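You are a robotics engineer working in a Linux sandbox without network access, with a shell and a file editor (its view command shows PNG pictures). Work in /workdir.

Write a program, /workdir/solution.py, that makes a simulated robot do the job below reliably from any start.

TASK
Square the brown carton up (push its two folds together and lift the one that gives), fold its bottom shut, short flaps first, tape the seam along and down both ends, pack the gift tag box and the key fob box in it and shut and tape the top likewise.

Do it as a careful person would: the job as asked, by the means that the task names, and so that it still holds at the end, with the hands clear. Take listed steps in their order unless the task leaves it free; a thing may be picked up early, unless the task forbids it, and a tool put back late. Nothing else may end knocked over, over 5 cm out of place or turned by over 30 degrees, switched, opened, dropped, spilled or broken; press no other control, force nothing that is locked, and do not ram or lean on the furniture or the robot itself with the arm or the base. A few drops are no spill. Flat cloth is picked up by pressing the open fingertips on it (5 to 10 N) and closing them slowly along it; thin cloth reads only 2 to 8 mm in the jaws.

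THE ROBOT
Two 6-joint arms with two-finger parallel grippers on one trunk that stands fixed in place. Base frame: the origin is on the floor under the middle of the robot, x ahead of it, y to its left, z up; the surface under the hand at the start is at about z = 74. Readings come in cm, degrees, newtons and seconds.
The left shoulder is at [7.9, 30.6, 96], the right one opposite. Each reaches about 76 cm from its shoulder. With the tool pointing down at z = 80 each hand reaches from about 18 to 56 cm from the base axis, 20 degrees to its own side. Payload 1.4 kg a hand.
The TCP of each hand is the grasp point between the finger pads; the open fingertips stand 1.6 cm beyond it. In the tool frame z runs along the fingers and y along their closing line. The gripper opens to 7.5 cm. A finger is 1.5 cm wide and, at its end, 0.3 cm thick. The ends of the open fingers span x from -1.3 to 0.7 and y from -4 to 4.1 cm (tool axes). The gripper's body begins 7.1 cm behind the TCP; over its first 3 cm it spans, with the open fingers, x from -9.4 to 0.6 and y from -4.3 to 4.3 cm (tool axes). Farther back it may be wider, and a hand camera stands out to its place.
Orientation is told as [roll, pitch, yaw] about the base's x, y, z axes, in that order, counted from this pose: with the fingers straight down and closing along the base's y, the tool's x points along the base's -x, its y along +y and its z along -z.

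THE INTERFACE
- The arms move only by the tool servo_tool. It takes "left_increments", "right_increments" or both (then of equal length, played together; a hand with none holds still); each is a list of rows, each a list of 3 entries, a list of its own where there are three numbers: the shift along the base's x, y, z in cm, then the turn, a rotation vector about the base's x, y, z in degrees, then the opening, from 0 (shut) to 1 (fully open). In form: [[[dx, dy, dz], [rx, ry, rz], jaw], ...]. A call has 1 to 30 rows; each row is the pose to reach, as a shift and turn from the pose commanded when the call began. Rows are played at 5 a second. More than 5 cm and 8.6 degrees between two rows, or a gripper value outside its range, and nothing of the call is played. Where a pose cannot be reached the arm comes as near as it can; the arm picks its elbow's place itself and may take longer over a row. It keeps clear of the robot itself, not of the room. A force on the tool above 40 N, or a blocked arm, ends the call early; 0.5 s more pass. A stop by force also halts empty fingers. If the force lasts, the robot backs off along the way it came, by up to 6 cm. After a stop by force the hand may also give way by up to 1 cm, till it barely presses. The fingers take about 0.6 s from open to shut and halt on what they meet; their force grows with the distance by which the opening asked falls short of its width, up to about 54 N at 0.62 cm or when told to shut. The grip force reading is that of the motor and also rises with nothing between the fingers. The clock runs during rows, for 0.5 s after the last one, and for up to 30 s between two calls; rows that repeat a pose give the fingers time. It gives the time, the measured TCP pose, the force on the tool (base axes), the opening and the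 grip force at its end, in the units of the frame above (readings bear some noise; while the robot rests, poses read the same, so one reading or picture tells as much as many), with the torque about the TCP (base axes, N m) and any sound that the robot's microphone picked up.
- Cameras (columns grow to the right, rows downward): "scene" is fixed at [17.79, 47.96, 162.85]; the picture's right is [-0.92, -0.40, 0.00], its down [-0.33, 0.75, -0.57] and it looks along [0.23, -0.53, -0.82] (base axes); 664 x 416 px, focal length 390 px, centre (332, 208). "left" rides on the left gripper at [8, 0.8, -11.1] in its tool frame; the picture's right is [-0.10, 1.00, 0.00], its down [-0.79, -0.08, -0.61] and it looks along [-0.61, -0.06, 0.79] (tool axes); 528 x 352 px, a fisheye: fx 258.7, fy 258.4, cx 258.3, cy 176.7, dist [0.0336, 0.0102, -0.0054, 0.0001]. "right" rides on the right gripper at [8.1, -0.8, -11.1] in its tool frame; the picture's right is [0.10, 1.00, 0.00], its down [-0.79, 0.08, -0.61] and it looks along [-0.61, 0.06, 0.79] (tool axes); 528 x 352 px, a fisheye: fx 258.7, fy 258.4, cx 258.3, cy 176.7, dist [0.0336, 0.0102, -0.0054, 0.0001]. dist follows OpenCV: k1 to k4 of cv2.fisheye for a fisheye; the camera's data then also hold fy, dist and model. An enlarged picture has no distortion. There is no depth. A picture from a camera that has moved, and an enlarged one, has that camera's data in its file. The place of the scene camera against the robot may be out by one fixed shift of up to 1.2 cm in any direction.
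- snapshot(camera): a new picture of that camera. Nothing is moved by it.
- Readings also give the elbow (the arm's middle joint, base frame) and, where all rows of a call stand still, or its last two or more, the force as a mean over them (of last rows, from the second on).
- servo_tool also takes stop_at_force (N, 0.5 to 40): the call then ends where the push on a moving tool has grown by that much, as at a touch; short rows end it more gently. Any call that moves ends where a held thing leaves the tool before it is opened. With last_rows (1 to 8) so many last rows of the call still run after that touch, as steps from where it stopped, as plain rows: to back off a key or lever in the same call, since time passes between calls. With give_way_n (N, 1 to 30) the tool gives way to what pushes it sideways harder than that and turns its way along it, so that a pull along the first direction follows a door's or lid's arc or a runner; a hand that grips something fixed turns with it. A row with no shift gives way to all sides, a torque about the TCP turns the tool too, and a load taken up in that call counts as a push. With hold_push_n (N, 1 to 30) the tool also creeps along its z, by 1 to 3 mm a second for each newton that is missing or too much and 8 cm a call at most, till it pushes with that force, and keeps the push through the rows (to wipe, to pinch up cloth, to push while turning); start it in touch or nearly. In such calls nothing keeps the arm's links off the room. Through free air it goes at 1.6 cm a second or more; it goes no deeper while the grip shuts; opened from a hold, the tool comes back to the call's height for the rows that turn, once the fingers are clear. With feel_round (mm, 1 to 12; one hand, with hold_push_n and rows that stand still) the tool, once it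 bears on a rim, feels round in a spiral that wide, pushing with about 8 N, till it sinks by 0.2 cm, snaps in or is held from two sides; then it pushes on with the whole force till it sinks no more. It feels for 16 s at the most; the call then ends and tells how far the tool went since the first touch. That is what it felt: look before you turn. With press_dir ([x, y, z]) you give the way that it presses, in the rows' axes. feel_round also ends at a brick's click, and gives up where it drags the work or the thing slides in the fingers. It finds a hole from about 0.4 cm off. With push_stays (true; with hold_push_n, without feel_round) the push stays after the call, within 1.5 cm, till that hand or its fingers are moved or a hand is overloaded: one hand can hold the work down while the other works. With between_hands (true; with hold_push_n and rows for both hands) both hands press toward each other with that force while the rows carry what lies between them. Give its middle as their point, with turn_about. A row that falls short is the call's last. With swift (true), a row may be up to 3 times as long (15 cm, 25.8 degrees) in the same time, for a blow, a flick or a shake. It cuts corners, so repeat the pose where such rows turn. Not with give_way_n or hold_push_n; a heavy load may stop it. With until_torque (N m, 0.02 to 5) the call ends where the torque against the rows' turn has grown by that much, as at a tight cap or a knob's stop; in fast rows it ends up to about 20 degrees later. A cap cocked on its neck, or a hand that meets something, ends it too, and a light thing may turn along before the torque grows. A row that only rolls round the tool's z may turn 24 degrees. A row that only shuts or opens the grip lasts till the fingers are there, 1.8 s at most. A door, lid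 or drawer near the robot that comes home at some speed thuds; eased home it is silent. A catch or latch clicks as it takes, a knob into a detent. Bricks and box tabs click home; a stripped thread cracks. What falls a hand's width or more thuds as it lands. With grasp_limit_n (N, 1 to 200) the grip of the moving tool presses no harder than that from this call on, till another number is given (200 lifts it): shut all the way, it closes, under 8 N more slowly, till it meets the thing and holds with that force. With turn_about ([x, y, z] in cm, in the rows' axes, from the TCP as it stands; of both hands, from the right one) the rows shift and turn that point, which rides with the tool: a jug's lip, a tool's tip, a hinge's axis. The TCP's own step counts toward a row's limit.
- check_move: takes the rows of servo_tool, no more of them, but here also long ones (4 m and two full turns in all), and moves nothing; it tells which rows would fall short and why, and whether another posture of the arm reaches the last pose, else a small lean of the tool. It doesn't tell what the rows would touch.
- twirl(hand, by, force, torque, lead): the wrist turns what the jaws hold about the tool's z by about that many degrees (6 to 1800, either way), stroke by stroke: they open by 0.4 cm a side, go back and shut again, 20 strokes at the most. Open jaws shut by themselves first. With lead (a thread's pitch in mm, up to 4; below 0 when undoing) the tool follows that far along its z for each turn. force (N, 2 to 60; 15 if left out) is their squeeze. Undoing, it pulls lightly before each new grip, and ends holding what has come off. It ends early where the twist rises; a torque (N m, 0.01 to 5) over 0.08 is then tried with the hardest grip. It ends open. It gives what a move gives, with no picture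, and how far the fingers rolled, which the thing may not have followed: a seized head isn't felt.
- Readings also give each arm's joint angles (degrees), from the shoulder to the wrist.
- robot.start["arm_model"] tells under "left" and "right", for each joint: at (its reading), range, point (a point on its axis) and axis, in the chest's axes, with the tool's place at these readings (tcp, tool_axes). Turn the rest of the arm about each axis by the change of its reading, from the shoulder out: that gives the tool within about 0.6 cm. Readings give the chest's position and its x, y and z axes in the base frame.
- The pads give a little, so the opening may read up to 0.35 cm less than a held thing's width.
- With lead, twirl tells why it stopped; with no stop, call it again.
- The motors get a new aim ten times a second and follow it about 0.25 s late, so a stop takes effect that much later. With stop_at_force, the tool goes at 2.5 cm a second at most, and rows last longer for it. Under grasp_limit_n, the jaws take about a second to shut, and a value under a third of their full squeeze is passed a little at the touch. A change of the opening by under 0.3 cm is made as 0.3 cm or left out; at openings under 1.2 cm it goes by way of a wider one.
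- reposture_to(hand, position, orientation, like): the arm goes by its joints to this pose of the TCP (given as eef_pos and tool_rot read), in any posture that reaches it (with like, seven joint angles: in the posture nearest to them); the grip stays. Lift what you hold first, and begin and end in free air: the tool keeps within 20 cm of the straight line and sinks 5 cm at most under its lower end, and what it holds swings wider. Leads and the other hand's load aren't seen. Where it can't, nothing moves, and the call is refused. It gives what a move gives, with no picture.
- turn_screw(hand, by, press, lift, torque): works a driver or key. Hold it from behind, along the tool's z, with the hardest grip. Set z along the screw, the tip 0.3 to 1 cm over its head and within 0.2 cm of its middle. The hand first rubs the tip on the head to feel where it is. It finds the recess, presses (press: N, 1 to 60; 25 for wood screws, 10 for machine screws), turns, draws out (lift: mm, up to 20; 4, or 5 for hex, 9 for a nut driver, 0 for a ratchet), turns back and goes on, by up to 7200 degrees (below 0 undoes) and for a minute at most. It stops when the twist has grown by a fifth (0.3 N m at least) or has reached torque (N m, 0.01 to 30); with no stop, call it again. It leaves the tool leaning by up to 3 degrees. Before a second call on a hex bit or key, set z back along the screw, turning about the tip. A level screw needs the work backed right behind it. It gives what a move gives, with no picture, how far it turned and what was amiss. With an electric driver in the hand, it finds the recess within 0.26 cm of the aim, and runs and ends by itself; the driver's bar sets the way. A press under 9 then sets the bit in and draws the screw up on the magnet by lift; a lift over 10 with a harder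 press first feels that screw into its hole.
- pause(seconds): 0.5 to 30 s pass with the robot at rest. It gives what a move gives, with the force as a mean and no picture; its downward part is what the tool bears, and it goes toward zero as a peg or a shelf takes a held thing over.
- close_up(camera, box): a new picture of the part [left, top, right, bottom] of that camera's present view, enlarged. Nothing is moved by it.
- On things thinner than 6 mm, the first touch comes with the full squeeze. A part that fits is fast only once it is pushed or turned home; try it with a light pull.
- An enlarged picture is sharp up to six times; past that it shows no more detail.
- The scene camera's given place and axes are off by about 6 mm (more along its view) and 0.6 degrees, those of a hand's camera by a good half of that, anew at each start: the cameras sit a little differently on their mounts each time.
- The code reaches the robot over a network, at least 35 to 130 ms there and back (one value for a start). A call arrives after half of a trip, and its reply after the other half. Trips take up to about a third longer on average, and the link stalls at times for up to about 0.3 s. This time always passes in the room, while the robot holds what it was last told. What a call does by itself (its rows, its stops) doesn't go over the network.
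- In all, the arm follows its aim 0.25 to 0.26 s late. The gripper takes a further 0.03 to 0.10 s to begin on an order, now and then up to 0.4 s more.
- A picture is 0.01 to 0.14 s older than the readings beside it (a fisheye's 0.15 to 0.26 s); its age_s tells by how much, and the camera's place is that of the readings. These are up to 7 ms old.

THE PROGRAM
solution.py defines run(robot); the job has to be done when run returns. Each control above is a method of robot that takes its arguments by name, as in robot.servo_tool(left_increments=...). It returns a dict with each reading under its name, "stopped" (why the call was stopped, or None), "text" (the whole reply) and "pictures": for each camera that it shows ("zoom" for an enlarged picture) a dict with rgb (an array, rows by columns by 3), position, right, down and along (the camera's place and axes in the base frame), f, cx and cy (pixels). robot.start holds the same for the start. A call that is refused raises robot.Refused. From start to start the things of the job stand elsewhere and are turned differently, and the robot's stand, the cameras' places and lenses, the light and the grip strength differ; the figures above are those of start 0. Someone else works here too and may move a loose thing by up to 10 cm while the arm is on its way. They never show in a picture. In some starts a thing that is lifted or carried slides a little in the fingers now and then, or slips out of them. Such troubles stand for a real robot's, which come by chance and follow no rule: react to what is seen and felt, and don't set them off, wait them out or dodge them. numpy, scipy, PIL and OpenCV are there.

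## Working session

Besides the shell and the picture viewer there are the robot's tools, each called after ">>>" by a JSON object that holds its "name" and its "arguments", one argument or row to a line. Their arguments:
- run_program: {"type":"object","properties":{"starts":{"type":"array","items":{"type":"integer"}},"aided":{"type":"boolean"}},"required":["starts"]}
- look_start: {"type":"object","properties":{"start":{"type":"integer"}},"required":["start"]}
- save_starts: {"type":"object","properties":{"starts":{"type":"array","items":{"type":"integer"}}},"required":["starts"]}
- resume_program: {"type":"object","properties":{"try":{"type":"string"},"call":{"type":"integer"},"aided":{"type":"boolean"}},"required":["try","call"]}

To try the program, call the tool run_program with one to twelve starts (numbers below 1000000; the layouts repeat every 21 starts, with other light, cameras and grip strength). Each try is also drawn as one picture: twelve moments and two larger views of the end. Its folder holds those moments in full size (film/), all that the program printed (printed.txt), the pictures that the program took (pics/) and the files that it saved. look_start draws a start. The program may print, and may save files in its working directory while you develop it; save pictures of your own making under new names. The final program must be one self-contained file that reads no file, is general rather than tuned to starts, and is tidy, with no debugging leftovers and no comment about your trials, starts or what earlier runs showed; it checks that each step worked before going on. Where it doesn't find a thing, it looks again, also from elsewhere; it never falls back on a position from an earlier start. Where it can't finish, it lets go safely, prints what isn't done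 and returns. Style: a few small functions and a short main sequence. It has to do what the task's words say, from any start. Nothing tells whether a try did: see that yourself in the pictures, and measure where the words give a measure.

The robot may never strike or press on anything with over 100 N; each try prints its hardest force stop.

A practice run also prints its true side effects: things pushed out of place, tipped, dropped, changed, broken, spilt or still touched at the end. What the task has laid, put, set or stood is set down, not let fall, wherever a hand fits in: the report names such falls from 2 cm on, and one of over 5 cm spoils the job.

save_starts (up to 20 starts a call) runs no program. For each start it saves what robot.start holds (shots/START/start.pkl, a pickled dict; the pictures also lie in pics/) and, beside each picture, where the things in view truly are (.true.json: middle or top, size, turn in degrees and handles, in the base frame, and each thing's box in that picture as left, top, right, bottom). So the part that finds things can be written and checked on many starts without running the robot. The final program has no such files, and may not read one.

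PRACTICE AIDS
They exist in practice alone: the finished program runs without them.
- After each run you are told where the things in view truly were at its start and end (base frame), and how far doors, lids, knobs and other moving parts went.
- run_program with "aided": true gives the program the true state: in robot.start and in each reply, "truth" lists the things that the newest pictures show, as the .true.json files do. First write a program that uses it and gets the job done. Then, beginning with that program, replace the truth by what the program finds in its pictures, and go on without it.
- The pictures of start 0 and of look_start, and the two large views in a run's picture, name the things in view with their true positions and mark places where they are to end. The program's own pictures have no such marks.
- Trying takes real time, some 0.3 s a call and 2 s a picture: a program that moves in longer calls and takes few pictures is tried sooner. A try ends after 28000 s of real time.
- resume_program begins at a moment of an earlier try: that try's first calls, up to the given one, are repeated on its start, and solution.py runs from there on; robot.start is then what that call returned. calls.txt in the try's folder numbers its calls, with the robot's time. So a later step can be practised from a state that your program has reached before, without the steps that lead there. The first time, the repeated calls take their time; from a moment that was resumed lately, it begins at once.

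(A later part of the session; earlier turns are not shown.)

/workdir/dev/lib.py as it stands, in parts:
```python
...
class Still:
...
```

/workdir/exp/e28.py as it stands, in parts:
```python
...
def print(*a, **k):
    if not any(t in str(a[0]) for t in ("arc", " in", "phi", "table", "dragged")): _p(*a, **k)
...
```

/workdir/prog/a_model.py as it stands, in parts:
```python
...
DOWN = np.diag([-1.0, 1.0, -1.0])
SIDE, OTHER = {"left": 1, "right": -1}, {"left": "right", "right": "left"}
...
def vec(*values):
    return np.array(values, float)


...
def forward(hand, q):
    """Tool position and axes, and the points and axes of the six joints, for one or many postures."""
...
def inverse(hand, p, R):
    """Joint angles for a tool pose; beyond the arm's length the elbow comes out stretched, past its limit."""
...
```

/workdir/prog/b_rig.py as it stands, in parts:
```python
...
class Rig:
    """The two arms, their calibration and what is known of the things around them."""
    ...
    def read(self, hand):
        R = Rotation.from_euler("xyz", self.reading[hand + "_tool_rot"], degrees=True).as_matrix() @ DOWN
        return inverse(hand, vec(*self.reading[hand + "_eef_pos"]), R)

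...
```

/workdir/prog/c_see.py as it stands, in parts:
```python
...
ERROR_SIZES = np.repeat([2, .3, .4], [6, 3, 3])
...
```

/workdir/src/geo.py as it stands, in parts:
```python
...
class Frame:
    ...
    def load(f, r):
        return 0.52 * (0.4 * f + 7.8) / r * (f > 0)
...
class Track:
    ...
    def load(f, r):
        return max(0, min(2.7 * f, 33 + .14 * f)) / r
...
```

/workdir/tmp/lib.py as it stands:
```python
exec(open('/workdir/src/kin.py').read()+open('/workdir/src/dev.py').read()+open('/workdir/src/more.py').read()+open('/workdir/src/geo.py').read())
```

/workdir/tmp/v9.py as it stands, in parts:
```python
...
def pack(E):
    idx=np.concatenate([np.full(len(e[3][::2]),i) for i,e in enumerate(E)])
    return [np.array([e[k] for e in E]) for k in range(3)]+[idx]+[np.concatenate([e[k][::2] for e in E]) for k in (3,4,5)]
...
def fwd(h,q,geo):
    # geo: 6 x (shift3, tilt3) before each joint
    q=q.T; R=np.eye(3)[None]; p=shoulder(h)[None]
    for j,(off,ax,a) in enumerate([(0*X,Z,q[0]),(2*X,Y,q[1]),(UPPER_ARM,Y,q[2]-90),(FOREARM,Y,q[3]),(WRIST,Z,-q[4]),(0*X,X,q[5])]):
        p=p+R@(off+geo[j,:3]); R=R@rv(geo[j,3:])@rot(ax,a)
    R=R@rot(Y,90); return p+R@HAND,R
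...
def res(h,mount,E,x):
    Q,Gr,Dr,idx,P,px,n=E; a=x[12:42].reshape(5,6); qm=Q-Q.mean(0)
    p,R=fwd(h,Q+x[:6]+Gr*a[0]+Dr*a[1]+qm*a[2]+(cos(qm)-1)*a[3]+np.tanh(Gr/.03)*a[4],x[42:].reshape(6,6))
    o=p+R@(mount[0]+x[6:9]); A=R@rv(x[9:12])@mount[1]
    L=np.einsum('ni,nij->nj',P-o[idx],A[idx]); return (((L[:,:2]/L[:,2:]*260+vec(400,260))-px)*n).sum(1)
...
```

```bash
cd /workdir && cat src/more.py src/dev.py; time python3 tmp/v9.py base
```

```text
CAL = {6: {"right": [0.07, -0.53, 0.57, -1.58, 0.18, 1.87], "left": [-0.1, 0.6, 0.2, 1.0, -2.2, -0.9]},
       13: {"right": [-0.7, 0.2, -0.14, 0.4, -1.25, 0.8], "left": [1.4, 1.3, -0.46, 1.7, 2.35, 1.3]}}
SID = 6


def to_read(h, p, R):
    q = ik(h, np.array(p, float), R)
    assert q is not None, ("unreachable", h, p, to_rpy(R))
    assert margin(h, np.array(p, float), R) > 0, ("limit", h, p, q)
    return fk(h, q - CAL[SID][h])[:2]


def to_true(h, p, R):
    return fk(h, ik(h, np.array(p, float), R) + CAL[SID][h])[:2]


def tgo(d, h, p, R, jaw=None, **kw):
    return d.go(h, *to_read(h, p, R), jaw, **kw)


def tpath(d, ways, **kw):
    return d.path({h: [(*to_read(h, w[0], w[1]), w[2] if len(w) > 2 else None) for w in ws] for h, ws in ways.items()}, **kw)


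def touch(d, h, direction=-Z, depth=3.0, step=0.4, lag=0.45):
    for k in range(int(depth / step)):
        d.rel(h, np.array(direction) * step, step=0.2)
        e = (d.cmd[h][0] - d.p[h]) @ direction
        if e > lag:
            break
    return d.p[h].copy()


def look_pose(target, az, elev, dist, h="left"):
    """Tool pose whose camera looks at target from that direction."""
    along = rot(Z, az) @ rot(Y, elev) @ X
    R = aim(az, 90 - elev - 37.6)
    return np.array(target, float) - along * dist - R @ vec(8, 0, -11.1), R


ROLLER = vec(23.55, -3.35, 0)


def gun_axes(u, alpha):
    a = np.radians(alpha)
    xg, yg = -np.cos(a) * u - np.sin(a) * Z, -np.sin(a) * u + np.cos(a) * Z
    return np.column_stack([xg, yg, np.cross(xg, yg)])


def gun_tool(roller, G, grasp):
    gp, gR = grasp
    return np.array(roller, float) + G @ (np.array(gp) - ROLLER), G @ np.array(gR)


def qerr(d, h):
    return ik(h, *d.cmd[h]) - ik(h, d.p[h], d.R[h])


def jac(h, q, point):
    p, R, P = fk(h, q)
    a = rot(Z, q[0]) @ Y
    a5 = -(rot(Z, q[0]) @ rot(Y, q[1] + q[2] - 90 + q[3]) @ Z)
    axes = [Z, a, a, a, a5, R[:, 2]]
    org = [base_of(h), P[0], P[1], P[2], P[3], P[3]]
    return np.array([np.cross(x, point - o) for x, o in zip(axes, org)]) / 100, np.array(axes)


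K = vec(80, 80, 80, 10, 10, 10)
GUN_COM, GUN_W = vec(11, 1.2, 0), 4.3


def loaded(h, p, R, loads):
    """Command pose such that the hand sits at true p, R under the loads [(point, force)]."""
    q = ik(h, np.array(p, float), R)
    assert q is not None, ("unreachable", h, p, to_rpy(R))
    tau = sum(jac(h, q, pt)[0] @ np.array(f, float) for pt, f in loads)
    qc = q - CAL[SID][h] - np.degrees(tau / K)
    assert np.all(qc > LIMITS[:, 0]) and np.all(qc < LIMITS[:, 1]), ("limit", qc)
    return fk(h, qc)[:2]


def gun_cmd(d, roller, G, push=(0, 0, 0)):
    p, R = gun_tool(roller, G, d.mem["grasp"])
    roller = np.array(roller, float)
    return loaded("right", p, R, [(roller + G @ (GUN_COM - ROLLER), -Z * GUN_W), (roller, -np.array(push, float))])


def gun_now(d):
    gp, gR = map(np.array, d.mem["grasp"])
    p, R = to_true("right", d.p["right"], d.R["right"])
    G = R @ gR.T
    roller = p + G @ (ROLLER - gp)
    q = ik("right", p, R)
    tau = -np.radians(qerr(d, "right")) * K - jac("right", q, roller + G @ (GUN_COM - ROLLER))[0] @ (-Z * GUN_W)
    W = 1 / vec(.5, .6, .5, .08, .08, .06)
    F = np.linalg.lstsq(jac("right", q, roller)[0] * W[:, None], tau * W, rcond=None)[0]
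    return roller, G, F


def gun_show(d, tag):
    roller, G, F = gun_now(d)
    print(f"[{d.n}] {tag} roller", roller.round(1), "alpha", round(np.degrees(np.arctan2(-G[2, 0], G[2, 1])), 1), "axis", G[:, 2].round(2), "Fext", F.round(1), d.r["right_finger_gap"], d.r["stopped"] or "",
          [l for l in d.r["text"].split("\n") if "sound" in l or "hear" in l] or "")


TIP = vec(-0.3, 0, 1.6)


OFF = {"left": TIP, "right": TIP}


def tip_cmd(h, tip, R, push=(0, 0, 0), jaw=None):
    return (*loaded(h, np.array(tip, float) - R @ OFF[h], R, [(np.array(tip, float), -np.array(push, float))]), jaw)


def tip_now(d, h):
    p, R = to_true(h, d.p[h], d.R[h])
    tip = p + R @ OFF[h]
    q = ik(h, p, R)
    W = 1 / vec(.5, .6, .5, .08, .08, .06)
    F = np.linalg.lstsq(jac(h, q, tip)[0] * W[:, None], -np.radians(qerr(d, h)) * K * W, rcond=None)[0]
    return tip, R, F


def tips(d, tag, hands=("left", "right")):
    print(f"[{d.n}] {tag}", *[f"{h[0]} {tip_now(d, h)[0].round(1)} F {tip_now(d, h)[2].round(0)}" for h in hands], d.r["stopped"] or "", "".join(l for l in d.r["text"].split("\n") if "sound" in l or "hear" in l))


def scene_of(d):
    sc = {k: np.array(v) for k, v in d.mem["sc"].items()}; sc["rgb"] = np.zeros((416, 664, 3))
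    return sc


def body(d):
    t = d.truth["brown carton"]
    return {k: t[k] for k in ("centre", "yaw", "tilt")}



def settle(d, goals, n=4, tol=0.04):
    """goals: {hand: (tip, R)}; nudges the command until the measured tip is there."""
    off = {h: np.zeros(3) for h in goals}
    for k in range(n):
        d.path({h: [tip_cmd(h, g[0] + off[h], g[1])] for h, g in goals.items()}, step=0.5, hold=1)
        e = {h: g[0] - tip_now(d, h)[0] for h, g in goals.items()}
        if max(abs(x[2]) for x in e.values()) < tol: break
        for h in goals: off[h] += e[h] * 0.9
    return off


def glide(d, goals, **kw):
    """Joint-space move to the command poses {hand: (p, R, jaw)}."""
    ways = {}
    for h, g in goals.items():
        q0, q1 = ik(h, *d.cmd[h]), ik(h, g[0], g[1])
        ways[h] = [(*fk(h, q0 + (q1 - q0) * t)[:2], g[2] if len(g) > 2 else None) for t in np.linspace(0, 1, 7)[1:]]
    return d.path(ways, **{"step": 3, "turn": 8, **kw})


class Dev:
    def __init__(self, robot):
        self.robot = robot
        self.n = 0
        self.take(robot.start)
        self.cmd = {h: (self.p[h].copy(), self.R[h].copy()) for h in ("left", "right")}
        self.jaw = {h: (1.0 if self.r[h + "_finger_gap"] > 7.3 else 0.0) for h in ("left", "right")}
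        self.mem = {}
        self.log = {}
        if "STATE" in globals():
            self.n = STATE["n"]
            self.cmd = {h: (np.array(v[0]), np.array(v[1])) for h, v in STATE["cmd"].items()}
            self.jaw = STATE["jaw"]
            self.mem = STATE["mem"]
            self.truth = {**STATE["truth"], **getattr(self, "truth", {})}

    def save(self):
        import json
        self.log[self.n] = json.loads(json.dumps({"n": self.n, "cmd": self.cmd, "jaw": self.jaw, "mem": self.mem, "truth": getattr(self, "truth", {}),
              "p": self.p, "R": self.R}, default=lambda a: a.tolist()))
        json.dump(self.log, open("state.json", "w"))

    def take(self, r):
        if "left_eef_pos" in r:
            self.r = r
            self.p = {h: np.array(r[h + "_eef_pos"], float) for h in ("left", "right")}
            self.R = {h: from_rpy(r[h + "_tool_rot"]) for h in ("left", "right")}
        if r.get("truth"):
            self.seen = {t["name"]: t for t in r["truth"]}
            self.truth = {**getattr(self, "truth", {}), **self.seen}
        return r

    def call(self, name, **kw):
        self.n += 1
        r = self.take(getattr(self.robot, name)(**kw))
        self.save()
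        return r

    def show(self, tag, hands=("left", "right")):
        for h in hands:
            r = self.r
            print(f"[{self.n}] {tag} {h[0]} p", self.p[h], "rpy", to_rpy(self.R[h]), "err", self.p[h] - self.cmd[h][0], rotvec(self.R[h] @ self.cmd[h][1].T).round(1),
                  "F", r[h + "_force"], "T", r[h + "_ft_torque"], "gap", r[h + "_finger_gap"], r[h + "_grip_force"], r["stopped"] or "")

    def path(self, ways, step=2.0, turn=6.0, tag=None, hold=0, **kw):
        """ways: {hand: [(p, R, jaw), ...]}; all lists equally long."""
        hands = list(ways)
        rows = {h: [] for h in hands}
        cur = {h: (*self.cmd[h], self.jaw[h]) for h in hands}
        for k in range(len(ways[hands[0]])):
            nxt = {}
            for h in hands:
                w = list(ways[h][k]) + [None] * 2
                nxt[h] = tuple(cur[h][i] if w[i] is None else w[i] for i in range(3))
            n = max(max(np.linalg.norm(nxt[h][0] - cur[h][0]) / step, np.linalg.norm(rotvec(nxt[h][1] @ cur[h][1].T)) / turn) for h in hands)
            n = max(1, int(np.ceil(n - 1e-6)))
            for h in hands:
                w = rotvec(nxt[h][1] @ cur[h][1].T)
                for i in range(1, n + 1):
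                    rows[h].append((cur[h][0] + (nxt[h][0] - cur[h][0]) * i / n, from_rotvec(w * i / n) @ cur[h][1], nxt[h][2]))
            cur = nxt
        for h in hands:
            rows[h] += [rows[h][-1]] * hold
        r = None
        while rows[hands[0]]:
            args = {}
            m = 0
            while m < min(30, len(rows[hands[0]])) and all(np.linalg.norm(rotvec(rows[h][m][1] @ self.cmd[h][1].T)) < 170 for h in hands):
                m += 1
            for h in hands:
                p0, R0 = self.cmd[h]
                part, rows[h] = rows[h][:m], rows[h][m:]
                args[h + "_increments"] = [[(p - p0).tolist(), rotvec(R @ R0.T).tolist(), float(j)] for p, R, j in part]
                self.cmd[h], self.jaw[h] = (part[-1][0].copy(), part[-1][1].copy()), part[-1][2]
            r = self.call("servo_tool", **args, **kw)
            if "short" in r["text"].split("truth")[0]:
                print("SHORT", self.n, [l for l in r["text"].split("\n") if "short" in l][:2])
                raise SystemExit
            if r["stopped"]:
                for h in hands:
                    self.cmd[h] = (self.p[h].copy(), self.R[h].copy())
                self.save()
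                break
        if tag:
            self.show(tag, hands)
        return r

    def go(self, h, p=None, R=None, jaw=None, **kw):
        return self.path({h: [(None if p is None else np.array(p, float), R, jaw)]}, **kw)

    def rel(self, h, d, w=None, jaw=None, **kw):
        return self.go(h, self.cmd[h][0] + np.array(d, float), None if w is None else from_rotvec(w) @ self.cmd[h][1], jaw, **kw)

    def snap(self, cam="scene"):
        return self.call("snapshot", camera=cam)["pictures"][cam]

    def zoom(self, cam, box):
        return self.call("close_up", camera=cam, box=[int(b) for b in box])["pictures"]["zoom"]

    def zoom_at(self, pts, cam, name="scene", pad=5):
        px = project(cam, np.array(pts, float))
        lo, hi = px.min(0) - pad, px.max(0) + pad
        H, W = cam["rgb"].shape[:2]
        return self.zoom(name, [max(0, lo[0]), max(0, lo[1]), min(W, hi[0]), min(H, hi[1])])

    def tell(self, *keys):
        for n, t in self.seen.items():
            if not keys or any(k in n for k in keys):
                print("     ", n.replace("brown carton", "C"), {k: v for k, v in t.items() if k in ("centre", "top", "yaw", "tilt", "now", "pivot", "axis", "handles", "foot_top_z") or k not in ("name", "size", "moves", "shut_open", "box")})


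def cube(c, r):
    r = np.ones(3) * r
    return [np.array(c) + r * vec(a, b, d) for a in (-1, 1) for b in (-1, 1) for d in (-1, 1)]


def aim(az, tilt, roll=0.0):
    """Tool tilted from straight down toward azimuth az, then rolled about its own z."""
    return rot(Z, az) @ rot(Y, -tilt) @ DOWN @ rot(Z, roll)


def tcp_for(tip, R):
    return np.array(tip, float) - R @ vec(-0.3, 0, 1.6)


def angles(d):
    return {"".join(w[0] for w in n.split()[2:]).upper(): t["now"] for n, t in sorted(d.seen.items()) if "now" in t}

base
   [0.38 1.24] [ 0.6 -0.2  0.3 -4.   0.4 -3.2 -0.2  0.2  0.3] [-1.56 -0.09  0.61 -0.12  0.21]
   [0.41 1.42] [ 0.1  0.   0.7 -4.3  1.4  1.5  0.1  0.1  0.5] [-1.62  0.37  0.7  -0.   -0.16]
   [0.67 2.12] [ 0.7  1.7  0.7 -0.8 -1.5  1.2 -0.1  0.4  0. ] [-1.12 -1.29  2.12  0.13 -0.43]
   [0.41 1.27] [ 0.   1.6  0.7  2.2 -1.2 -0.6  0.3 -0.1 -0.5] [ 1.11 -0.18  0.1  -0.22 -1.74]
   [0.76 3.36] [-0.9  6.4 -2.6  4.5 -1.   0.4 -0.  -0.4 -0.5] [ 0.87  0.24 -1.18 -1.45 -4.05]
   [0.36 1.31] [ 0.5  1.6  0.3  1.1 -0.1  3.4 -0.6 -0.4 -0.1] [ 0.71 -0.32  0.01 -0.47 -1.29]
   [0.53 2.18] [-0.1 -0.1  0.3 -3.9 -0.  -3.3 -0.2  0.1 -1.1] [-1.63 -0.07 -0.4   0.87 -0.32]
   [0.41 1.36] [ 0.7  0.6  0.1  2.4  0.  -1.9 -0.2 -0.5 -0. ] [ 1.29 -0.42  0.05  0.19 -0.26]

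real	0m0.954s
user	0m1.273s
sys	0m0.064s
```

```bash
cd /workdir && cat > tmp/v10.py <<'EOF'
exec(open('/workdir/tmp/v9.py').read().split("for name in sys.argv")[0])
for m in ({42:2,43:2,44:2},{42:2,43:2,44:2,13:.3,14:.3},{42:2,43:2,44:2,59:1}):
  print(m)
  for run,h,mount,x0,E in D:
    E=pack(E); idx=list(range(12))+list(m); sig=np.r_[ERROR_SIZES,list(m.values())]
    def full(y):
        x=np.zeros(N); x[idx]=y; return x
    f=lambda y:np.r_[res(h,mount,E,full(y))*.6,y/sig]
    y=least_squares(f,np.r_[x0,np.zeros(len(m))],x_scale=sig,max_nfev=10).x
    r=least_squares(f,y,loss='soft_l1',f_scale=.5,x_scale=sig,max_nfev=30); x=full(r.x)
    st=pickle.load(open(f'/workdir/runs/{run}/data.pkl','rb'))[0]; q0=Rig(Still(st)).read(h)
    def err(q): return fwd(h,(q+x[:6])[None],x[42:].reshape(6,6))[0][0]-forward(h,q)[0]
    print(run,h[0],np.percentile(abs(r.fun[:-len(idx)])/.6,[50,90]),r.x[:6].round(1),r.x[12:].round(2),'start',err(q0),'nom',err(inverse(h,vec(30,30*SIDE[h],100),DOWN)),'low',err(inverse(h,vec(40,20*SIDE[h],80),DOWN)))
EOF
python3 tmp/v10.py; cat tmp/v3.py
```

```text
{42: 2, 43: 2, 44: 2}
086_start12 r [0.38 1.25] [ 0.6 -0.   0.2 -4.   0.4 -3.3] [-1.61 -0.11  0.49] start [-0.13  0.24  0.13] nom [ 0.   -0.24  0.15] low [-0.18  0.25  0.16]
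086_start19 r [0.43 1.42] [ 0.  -0.1  0.8 -4.4  1.4  1.4] [-1.58  0.38  0.79] start [-0.02  0.43  0.23] nom [-0.04  0.12  0.26] low [-0.15  0.48  0.32]
085_start8 l [0.68 2.12] [ 0.7  1.8  0.5 -0.6 -1.5  1.4] [-0.95 -1.32  2.35] start [-1.1  -0.47  1.41] nom [-0.82 -0.47  1.44] low [-1.33 -0.22  1.1 ]
085_start8 r [0.61 1.64] [ 0.6 -0.1  1.9  1.2 -1.2  0.1] [ 1.25 -0.57  1.22] start [-0.02  0.12  0.68] nom [-0.01  0.01  0.69] low [-0.6  -0.34  0.84]
085_start10 l [0.88 4.77] [ 0.1  1.5 -0.4  4.  -0.9  1.6] [ 1.24 -0.35  0.23] start [-0.01 -0.76  0.1 ] nom [-0.13  0.06  0.18] low [-0.43  0.52 -0.18]
085_start10 r [0.53 1.9 ] [ 1.   0.6  0.5  1.4 -0.   3.6] [ 1.48 -1.01  0.36] start [ 0.52 -0.7  -0.05] nom [ 0.76 -0.33  0.06] low [ 0.28 -0.43 -0.04]
085_start20 l [0.58 2.3 ] [-0.5  0.6  0.1 -3.7 -0.3 -3.3] [-1.12  0.14 -0.47] start [ 0.25  0.71 -0.93] nom [ 0.47 -0.22 -0.97] low [ 0.14 -0.64 -1.08]
085_start20 r [0.38 1.39] [ 0.8  0.3  0.2  2.4  0.  -1.8] [ 1.36 -0.43  0.18] start [ 0.23 -0.76  0.16] nom [ 0.34 -0.25  0.22] low [ 0.1  -0.4   0.17]
{42: 2, 43: 2, 44: 2, 13: 0.3, 14: 0.3}
086_start12 r [0.37 1.23] [ 0.6 -0.3  0.2 -3.9  0.4 -3.3] [-1.5  -0.1   0.35  0.02  0.03] start [-0.05  0.25  0.18] nom [ 0.07 -0.22  0.17] low [0.01 0.29 0.25]
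086_start19 r [0.41 1.41] [ 0.  -0.5  0.  -4.4  1.4  1.4] [-1.52  0.39  0.75  0.03  0.17] start [0.35 0.5  0.64] nom [0.3  0.12 0.66] low [0.49 0.64 0.75]
085_start8 l [0.71 2.08] [ 0.4 -1.4  1.4  0.3 -1.5  1.2] [-0.34 -1.46  0.88  0.1  -0.  ] start [-1.26 -0.96  1.  ] nom [-1.12 -0.76  0.93] low [-0.8  -0.53  1.26]
085_start8 r [0.53 1.47] [ 0.1 -2.   3.9  2.3 -1.5 -0.4] [ 1.85 -0.52  0.03  0.1  -0.34] start [-0.79  0.09 -0.3 ] nom [-0.78 -0.08 -0.39] low [-1.12 -0.81  0.26]
085_start10 l [1.01 4.24] [-0.9 -2.4 13.   4.3 -0.5  0.9] [ 2.83 -0.01 -0.34  0.27 -2.1 ] start [-2.52 -3.97 -3.19] nom [-4.39 -0.07 -3.02] low [-6.58  2.22 -1.54]
085_start10 r [0.46 1.71] [ 1.  -1.8  0.3  2.5 -0.1  3.6] [ 1.93 -0.86 -0.81  0.09  0.09] start [ 0.55 -0.8   0.17] nom [ 0.64 -0.17 -0.04] low [ 1.04 -0.17  0.35]
085_start20 l [0.48 2.1 ] [-0.5 -1.7 -2.  -3.1 -0.4 -3.3] [-0.83 -0.12 -1.44  0.07  0.46] start [0.93 0.71 0.  ] nom [ 1.09 -0.49 -0.14] low [ 2.03 -1.35  0.12]
085_start20 r [0.38 1.29] [ 0.8 -1.6 -1.7  3.8 -0.  -1.9] [ 1.69 -0.25 -1.01  0.08  0.28] start [ 0.62 -0.58  0.68] nom [ 0.62 -0.09  0.52] low [1.5  0.04 0.76]
{42: 2, 43: 2, 44: 2, 59: 1}
086_start12 r [0.38 1.25] [ 0.6 -0.   0.2 -4.   0.4 -3.3] [-1.61 -0.12  0.49  0.01] start [-0.13  0.24  0.13] nom [ 0.   -0.24  0.15] low [-0.18  0.25  0.16]
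086_start19 r [0.43 1.42] [ 0.  -0.1  0.8 -4.4  1.4  1.4] [-1.58  0.4   0.78 -0.02] start [-0.02  0.44  0.23] nom [-0.05  0.12  0.26] low [-0.15  0.49  0.31]
085_start8 l [0.69 2.15] [ 0.7  1.9  0.6 -0.7 -1.6  1.4] [-0.97 -1.3   2.46 -0.07] start [-1.09 -0.43  1.47] nom [-0.8  -0.44  1.49] low [-1.35 -0.2   1.15]
085_start8 r [0.53 1.61] [ 0.2  0.   2.1  1.  -1.1  0.1] [ 1.21 -0.7   1.37  0.49] start [-0.04  0.02  0.72] nom [-0.02 -0.09  0.73] low [-0.7  -0.4   0.89]
085_start10 l [0.87 4.31] [-0.6  1.1 -0.1  4.1 -0.7  1.4] [ 1.42 -0.46 -0.24  0.71] start [ 0.05 -1.07 -0.28] nom [-0.15 -0.14 -0.21] low [-0.38  0.4  -0.46]
085_start10 r [0.52 1.9 ] [0.9 0.6 0.5 1.4 0.  3.6] [ 1.49 -1.03  0.35  0.09] start [ 0.52 -0.72 -0.03] nom [ 0.76 -0.34  0.08] low [ 0.28 -0.43 -0.01]
085_start20 l [0.5  2.29] [-0.8  0.4  0.4 -3.9 -0.2 -3.4] [-1.07  0.12 -0.58  0.33] start [ 0.25  0.61 -1.09] nom [ 0.45 -0.28 -1.13] low [ 0.12 -0.66 -1.18]
085_start20 r [0.43 1.35] [ 0.7  0.3  0.2  2.4  0.1 -1.8] [ 1.36 -0.43  0.17  0.14] start [ 0.23 -0.77  0.16] nom [ 0.34 -0.26  0.22] low [ 0.1  -0.4   0.17]
exec(open('/workdir/dev/lib.py').read())
ims=[]
for run in ('085_start8','085_start10','085_start20'):
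    rig,V,T=run_views(run)
    c=flat((48,-22,-85)); t0=time.time()
    c.pose=next(rough_poses(c,V[:4],(12,24,42))); print(run,c.pose-true_flat(T),time.time()-t0)
    print(calibrate(rig,c,V[4:]),c.pose-true_flat(T),time.time()-t0); print(rig.errors)
    for n,col,size in (('gift tag box','green',(5.2,12.5,7.5)),('key fob box','red',(5,11,6))):
        b=Thing(n,col,box_solids,(50,10,0),size=size); t0=time.time()
        print(recognise(b,V[2:4],(20,25,90)),b.quality,wrap(b.pose-vec(*T[n]['centre'][:2],T[n]['yaw']),0,180),time.time()-t0)
        print(recognise(b,V[9:11]),b.quality,wrap(b.pose-vec(*T[n]['centre'][:2],T[n]['yaw']),0,180),time.time()-t0)
    ims+=[draw(V[i],[c,b]) for i in (4,10,12)]
sheet(ims[:6],2,.6)
print([ (s.centre,s.half) for s in flat((0,0,0)).solids()[::3]])
```

```bash
cd /workdir && for e in 35 44 46 47 48 49 50 51 53 54; do echo "### e$e"; cat exp/e$e.py; done
```

```text
### e35
SID = 13
def run(robot):
    d = Dev(robot)
    c = vec(43.3,-2.8,81.85)
    def both(p, phi, cone, ang=24, **k): return {h: [squeeze_pose(h, p, np.eye(3), phi, cone0=cone, ang=ang, **k)] for h in ("left", "right")}
    d.path(both(c, 0, 33, F=8), step=0.7)
    d.path(both(c, 0, 33, gap=.6), step=0.7)
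    CONE, ANG, F = 31, 12, 6
    d.path(both(c, 0, CONE, ANG, gap=.6), step=0.7)
    d.path(both(c, 0, CONE, ANG, F=F), step=0.7); true_carton(d)
    m2 = vec(44, 0, 0)
    for phi in (0, 15, 30, 45, 60, 75, 90):
        p = c + (m2 - c) * phi / 90; p[2] = 75.7 + 7.85 * np.cos(np.radians(phi)) + 12.65 * np.sin(np.radians(phi))
        d.path(both(p, phi, CONE, ANG, F=F), step=0.7, turn=4); tips(d, f"phi {phi}")
        if abs(true_carton(d)[2] - 90) > 10: return
    p[2] = 86.6
    d.path(both(p, 90, CONE, ANG, F=F), step=0.5); tips(d, "down"); true_carton(d)
    d.path(both(p, 90, CONE, ANG, gap=1.5), step=0.7); tips(d, "off")
    d.snap(); true_carton(d)
### e44
SID = 13
def carry(d, C, side, f, c1, az):
    c0 = C.o - Z*5.05; c1 = vec(*c1, c0[2])
    Cs = [Frame(c0 + (c1 - c0) * t, C.az + (az - C.az) * t) for t in np.linspace(0, 1, 5)[1:]]
    tpath(d, {"left": [flap_grip(F, side, f, lift=.3) for F in Cs] + [flap_grip(Cs[-1], side, f)]}, step=1.2, turn=5)
    print("want", c1, Cs[-1].U); true_carton(d)
    return Cs[-1]
def run(robot):
    d = Dev(robot)
    C = true_frame(d, 90)
    glide(d, {"left": (*to_read("left", *flap_grip(C, -1, 0, back=6)), .45)})
    tgo(d, "left", *flap_grip(C, -1, 0), step=1)
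    d.go("left", jaw=0, hold=4)
    for fs in ([0], [15, 30], [45, 60], [70, 80]): roll_flap(d, C, -1, fs)
    d.snap()
    roll_flap(d, C, -1, [70, 55, 42])
    C = carry(d, C, -1, 42, (44, -1), 112)
    d.go("left", jaw=.45, hold=4); tgo(d, "left", *flap_grip(C, -1, 42, back=5)); true_carton(d)
    tpath(d, {"left": [flap_grip(C, 1, 0, back=5), flap_grip(C, 1, 0)]}, step=1.5)
    d.go("left", jaw=0, hold=4)
    for fs in ([0], [15, 30], [45, 60], [70, 80]): roll_flap(d, C, 1, fs)
    roll_flap(d, C, 1, [70, 55, 42])
    C = carry(d, C, 1, 42, (44, -2), 148)
    d.go("left", jaw=.45, hold=4); tgo(d, "left", *flap_grip(C, 1, 42, r=11))
    d.snap(); true_carton(d)
### e46
SID = 13
def run(robot):
    d = Dev(robot)
    C = true_frame(d)
    shut_long(d, C)
    C = true_frame(d); d.mem["C"] = (C.o - Z*5.05, C.az)
    take_gun(d, (47.1, -40), -105, 18, 1)
    d.path({"right": [gun_cmd(d, *gun_lying((47.1, -40), -105, l)) for l in (1, 9)]}, step=1.5)
    swing(d, gun_at(d, C, -16, -4.5, 85)); gun_rel(d, C, "pre")
    sc = d.snap(); d.mem["sc"] = {k: v for k, v in sc.items() if k != "rgb"}; d.tell("gun"); true_carton(d)
    d.path({"right": [gun_at(d, C, -12.8, -4.5, 85)]}, step=.6); gun_rel(d, C, "near")
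    d.path({"right": [gun_at(d, C, -12.55, -4.5, 85, C.U * 5)]}, step=.5, hold=3); gun_rel(d, C, "press"); true_carton(d)
    for z in (-3, -1.5, 0):
        d.path({"right": [gun_at(d, C, -12.55, z, 85, C.U * 5)]}, step=.5); gun_rel(d, C, "up")
    for a in (30, 60, 90):
        n = C.U * np.cos(np.radians(a)) - Z * np.sin(np.radians(a))
        d.path({"right": [gun_at(d, C, -11.2 - 1.35 * np.cos(np.radians(a)), .2 + 1.35 * np.sin(np.radians(a)), 85, n * 5)]}, step=.5); gun_rel(d, C, "edge")
    for u in (-8, -5, -2):
        d.path({"right": [gun_at(d, C, u, 1.55, 85, -Z * 7)]}, step=.6); gun_rel(d, C, "top")
    d.zoom_at(cube(C(-5, 0, 0), 10), sc); true_carton(d)
### e47
SID = 13
def run(robot):
    d = Dev(robot)
    C = true_frame(d)
    shut_long(d, C, u=1.5, F=20)
    C = true_frame(d); d.mem["C"] = (C.o - Z*5.05, C.az)
    L = C.of(tip_now(d, "left")[0])
    take_gun(d, (47.1, -40), -105, 18, 1)
    d.path({"right": [gun_cmd(d, *gun_lying((47.1, -40), -105, l)) for l in (1, 9)]}, step=1.5)
    swing(d, gun_at(d, C, -16, -4.5, 87)); gun_rel(d, C, "pre")
    sc = d.snap(); d.mem["sc"] = {k: v for k, v in sc.items() if k != "rgb"}
    d.path({"right": [gun_at(d, C, -12.8, -4.5, 87)]}, step=.6); gun_rel(d, C, "near")
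    for F in (1.5, 3, 4):
        d.path({"right": [gun_at(d, C, -12.55, -4.5, 87, C.U * F)], "left": [hold_cmd(C, L[0], L[2], 3, -Z * 20 - C.U * F * .6)]}, step=.5); gun_rel(d, C, f"press {F}")
    true_carton(d)
    for z in (-3.5, -2.5, -1.5, -.5, .5, 1.5):
        d.path({"right": [gun_at(d, C, -12.55, z, 87, C.U * 3.5)]}, step=.5); gun_rel(d, C, f"up {z}"); true_carton(d)
        if C.of(gun_now(d)[0])[2] > -.6: break
    d.zoom_at(cube(C(-5, 0, 0), 10), sc)
### e48
SID = 13
def run(robot):
    d = Dev(robot)
    C = Frame(*d.mem["C"]); sc = scene_of(d)
    for u, z, Fu, Fz in ((-12.4, .5, 3.5, 0), (-12.2, 1.3, 2, 0), (-11.6, 1.8, 1, 0), (-10.8, 1.7, 0, 1), (-10.5, 1.5, 0, 5)):
        d.path({"right": [gun_at(d, C, u, z, 87, C.U * Fu - Z * Fz)]}, step=.5); gun_rel(d, C, f"edge {u} {z}")
    true_carton(d)
    if C.of(gun_now(d)[0])[2] < 1: return
    for u in (-9, -7.5, -6):
        d.path({"right": [gun_at(d, C, u, 1.5, 87, -Z * 6)]}, step=.5); gun_rel(d, C, f"top {u}")
    true_carton(d)
    d.zoom_at(cube(C(-5, 0, 0), 10), sc)
    d.path({"left": [hold_cmd(C, 2, -.2, 3, -Z * 8), hold_cmd(C, 2, -.2, 3), hold_cmd(C, 3, 1.5, 3)]}, step=.6); gun_rel(d, C, "hop"); true_carton(d)
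    d.path({"left": [hold_cmd(C, 14, 4, 3)]}, step=1); gun_rel(d, C, "free"); true_carton(d)
    d.zoom_at(cube(C(-2, 0, 0), 12), sc)
    for u, al in ((-3, 75), (0, 60), (4, 45)):
        d.path({"right": [gun_at(d, C, u, 1.5, al, -Z * 6)], "left": [hold_cmd(C, 14 + (u + 6) * .5, 4, 3, v=-(u+6) * 1.5)]}, step=.5); gun_rel(d, C, f"top {u}"); true_carton(d)
    d.zoom_at(cube(C(-2, 0, 0), 12), sc)
### e49
SID = 13
def run(robot):
    d = Dev(robot)
    C = Frame(*d.mem["C"]); sc = scene_of(d)
    RL = aim(-55, 38)
    hold = lambda z, F=(0, 0, 0): tip_cmd("left", C(-5, -4, z), RL, F, 0)
    for z in (-.8, -1.5, -2.2, -2.9, -3.6, -4.3, -5, -5.7, -6.4, -7.2):
        r = d.path({"right": [gun_at(d, C, 12.45, z, 26, -C.U * 5.5)]}, step=.5); gun_rel(d, C, f"down {z}")
        if r["stopped"]: return
    true_carton(d)
    for u in (12.5, 13.2, 14.5):
        d.path({"right": [gun_at(d, C, u, -7.2, 26)]}, step=.5); gun_rel(d, C, f"off {u}")
    d.call("pause", seconds=3); gun_rel(d, C, "pause")
    for u, z, v, al in ((15, -6, 0, 34), (16, -4, 2, 40), (16, -2, 4, 40)):
        d.path({"right": [gun_at(d, C, u, z, al, v=v)]}, step=1); gun_rel(d, C, f"side {v}")
    d.path({"left": [hold(.2), hold(4), tip_cmd("left", C(4, -18, 7), RL, jaw=0)]}, step=1); true_carton(d)
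    d.zoom_at(cube(C(0, 0, -3), 12), sc)
### e50
SID = 13
def run(robot):
    d = Dev(robot)
    C = Frame(*d.mem["C"]); sc = scene_of(d)
    glide(d, {"left": (vec(42, 40, 97), aim(0, 30))})
    d.zoom_at(cube(C(3, 0, -3), 12), sc)
    d.path({"right": [gun_at(d, C, 15, -4, 40)]}, step=1); gun_rel(d, C, "back")
    for al in (44, 52, 58, 64, 70, 78):
        a = np.radians(al)
        u = 11.1 + max(1.2, 2.5 * np.sin(a) - 1.2 * np.cos(a))
        r = d.path({"right": [gun_at(d, C, u, -6.5, al)]}, step=.5); gun_rel(d, C, f"tilt {al}")
        if r["stopped"] or "snap" in r["text"].split("truth")[0]: break
    true_carton(d)
    for u, z in ((14.5, -5.7), (16, -5.7), (18, -5), (20, -3), (21, 0), (21, 4)):
        d.path({"right": [gun_at(d, C, u, z, al)]}, step=1); gun_rel(d, C, f"off {u}")
    true_carton(d)
    d.zoom_at(cube(C(3, 0, -3), 12), sc)
### e51
SID = 13
def run(robot):
    d = Dev(robot)
    C = Frame(*d.mem["C"])
    swing(d, (*gun_cmd(d, *gun_lying((47.1, -44), -100, 9)), 0))
    lay_gun(d, (47.1, -44), -100)
    c, A, th, fl = true_carton(d)
    m = vec(c[0], 0, 86.6)
    glide(d, clamp(m + Z * 3, 7.85, 90, 40, gap=12, jaw=1))
    for gap in (7, 4, 2, .7):
        both(d, [clamp(m, 7.85, 90, 40, gap=gap, jaw=1)], step=.8); true_carton(d)
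    both(d, [clamp(m, 7.85, 90, 40, F=3, jaw=1)], step=.5); tips(d, "aligned"); c = true_carton(d)[0]
    both(d, [clamp(m, 7.85, 90, 40, gap=1.5, jaw=1)], step=.8)
    m = vec(c[0], 0, 86.0)
    p = quarter(d, m, 7.85, (11.35, 12.0), 46, 122, -1)
    d.snap()
    m = p + X * 1.5
    both(d, [clamp(m, 7.85, k, 13, gap=1.2) for k in (55, 78, 100, 122)], step=2, turn=7)
    p = quarter(d, m, 7.85, (7.55, 11.35), 46, 122, -1)
    both(d, [clamp(p + Z * 6, 7.85, 45, 25, gap=7)])
    d.snap(); true_carton(d)
### e53
SID = 13
def run(robot):
    d = Dev(robot)
    glide(d, {"right": (vec(40, -30, 99), aim(45, 50), 0)})
    C = true_frame(d, 180)
    glide(d, {"left": (vec(42, 24, 101), aim(-20, 40), .5)})
    turn_carton(d, C, (42, 6), 90)
    d.rel("left", Y * 9)
    C = now_frame(d, (42, 6), 90)
    pack(d, C, "gift tag box", (5.2, 12.5, 7.5), 3.2, 4, 0, ((-1.5,22,15,10),(-3.5,13,10,3),(-5.5,7,12,0),(-7.0,1.3,12,0)))
    C = now_frame(d, (42, 6), 90)
    pack(d, C, "key fob box", (5, 11, 6), 2.8, 0, .6, ((1.5,22,15,10),(0.8,13,10,4),(0.2,7,8,2),(-.2,.9,7,0)))
    d.snap("left"); d.rel("left", Y * 20); d.snap()
### e54
SID = 13
def run(robot):
    d = Dev(robot)
    C = now_frame(d, (43, 8), 90)
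    def go(L, R, **k):
        d.path({"left": [short_at(C, "left", *w, v=-2.5) for w in L], "right": [short_at(C, "right", *w, v=-2.5) for w in R]}, step=1); rel_tips(d, C, "short"); true_carton(d)
    glide(d, {h: short_at(C, h, -40, 9, 55, v=-2.5) for h in ("left", "right")})
    W = [(-20, 6.5, 55), (0, 6, 55), (20, 6, 55), (40, 6, 50), (60, 5.5, 45), (90, 5.5, 32)]
    go(W, W)
    go([(110, 5.5, 26), (135, 5.5, 20), (150, 6, 15), (168, 6.3, 11)], [(95, 5, 32)] * 4)
    d.call("pause", seconds=10); true_carton(d)
    d.path({"left": [short_at(C, "left", *w, v=-2.5) for w in ((150, 6, 15, .8), (135, 5.5, 20, .6), (110, 5.5, 26, .3), (85, 5.5, 32, 0), (40, 7, 35, 0), (-10, 11, 45, 0))]}, step=1); true_carton(d)
    C = now_frame(d, (43, 8), 90)
    T = dict(tilt=66)
    glide(d, {"left": (*to_read("left", *flap_grip(C, 1, 0, back=5, **T)), .45)})
    tgo(d, "left", *flap_grip(C, 1, 0, **T), step=1)
    d.go("left", jaw=0, hold=4)
    def roll(side, fs):
        tpath(d, {"left": [flap_grip(C, side, f, **T) for f in fs]}, step=1); true_carton(d)
    roll(1, [15, 30])
    d.path({"right": [short_at(C, "right", *w, v=-2.5) for w in ((85, 5, 32, 0), (50, 6, 35, 0), (-20, 11, 45, 0))]}, step=1); true_carton(d)
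    d.rel("right", -Y * 14 + Z * 3)
    C = carry(d, C, 1, 30, (44, -1), 117, **T)
    for fs in ([45, 60], [70, 80], [70, 55, 42]): roll(1, fs)
    C = carry(d, C, 1, 42, (47, -1), 162, **T)
    d.go("left", jaw=.45, hold=4); tgo(d, "left", *flap_grip(C, 1, 42, back=5, **T))
    C = now_frame(d, (47, -1), 162)
    tpath(d, {"left": [flap_grip(C, -1, 0, back=6, **T), flap_grip(C, -1, 0, **T)]}, step=1.5)
    d.go("left", jaw=0, hold=4)
    for fs in ([15, 30], [45, 60], [70, 80], [70, 55, 42]): roll(-1, fs)
    d.go("left", jaw=.45, hold=4); tgo(d, "left", *flap_grip(C, -1, 42, back=5, **T))
    d.snap(); true_carton(d); d.tell("box")
```

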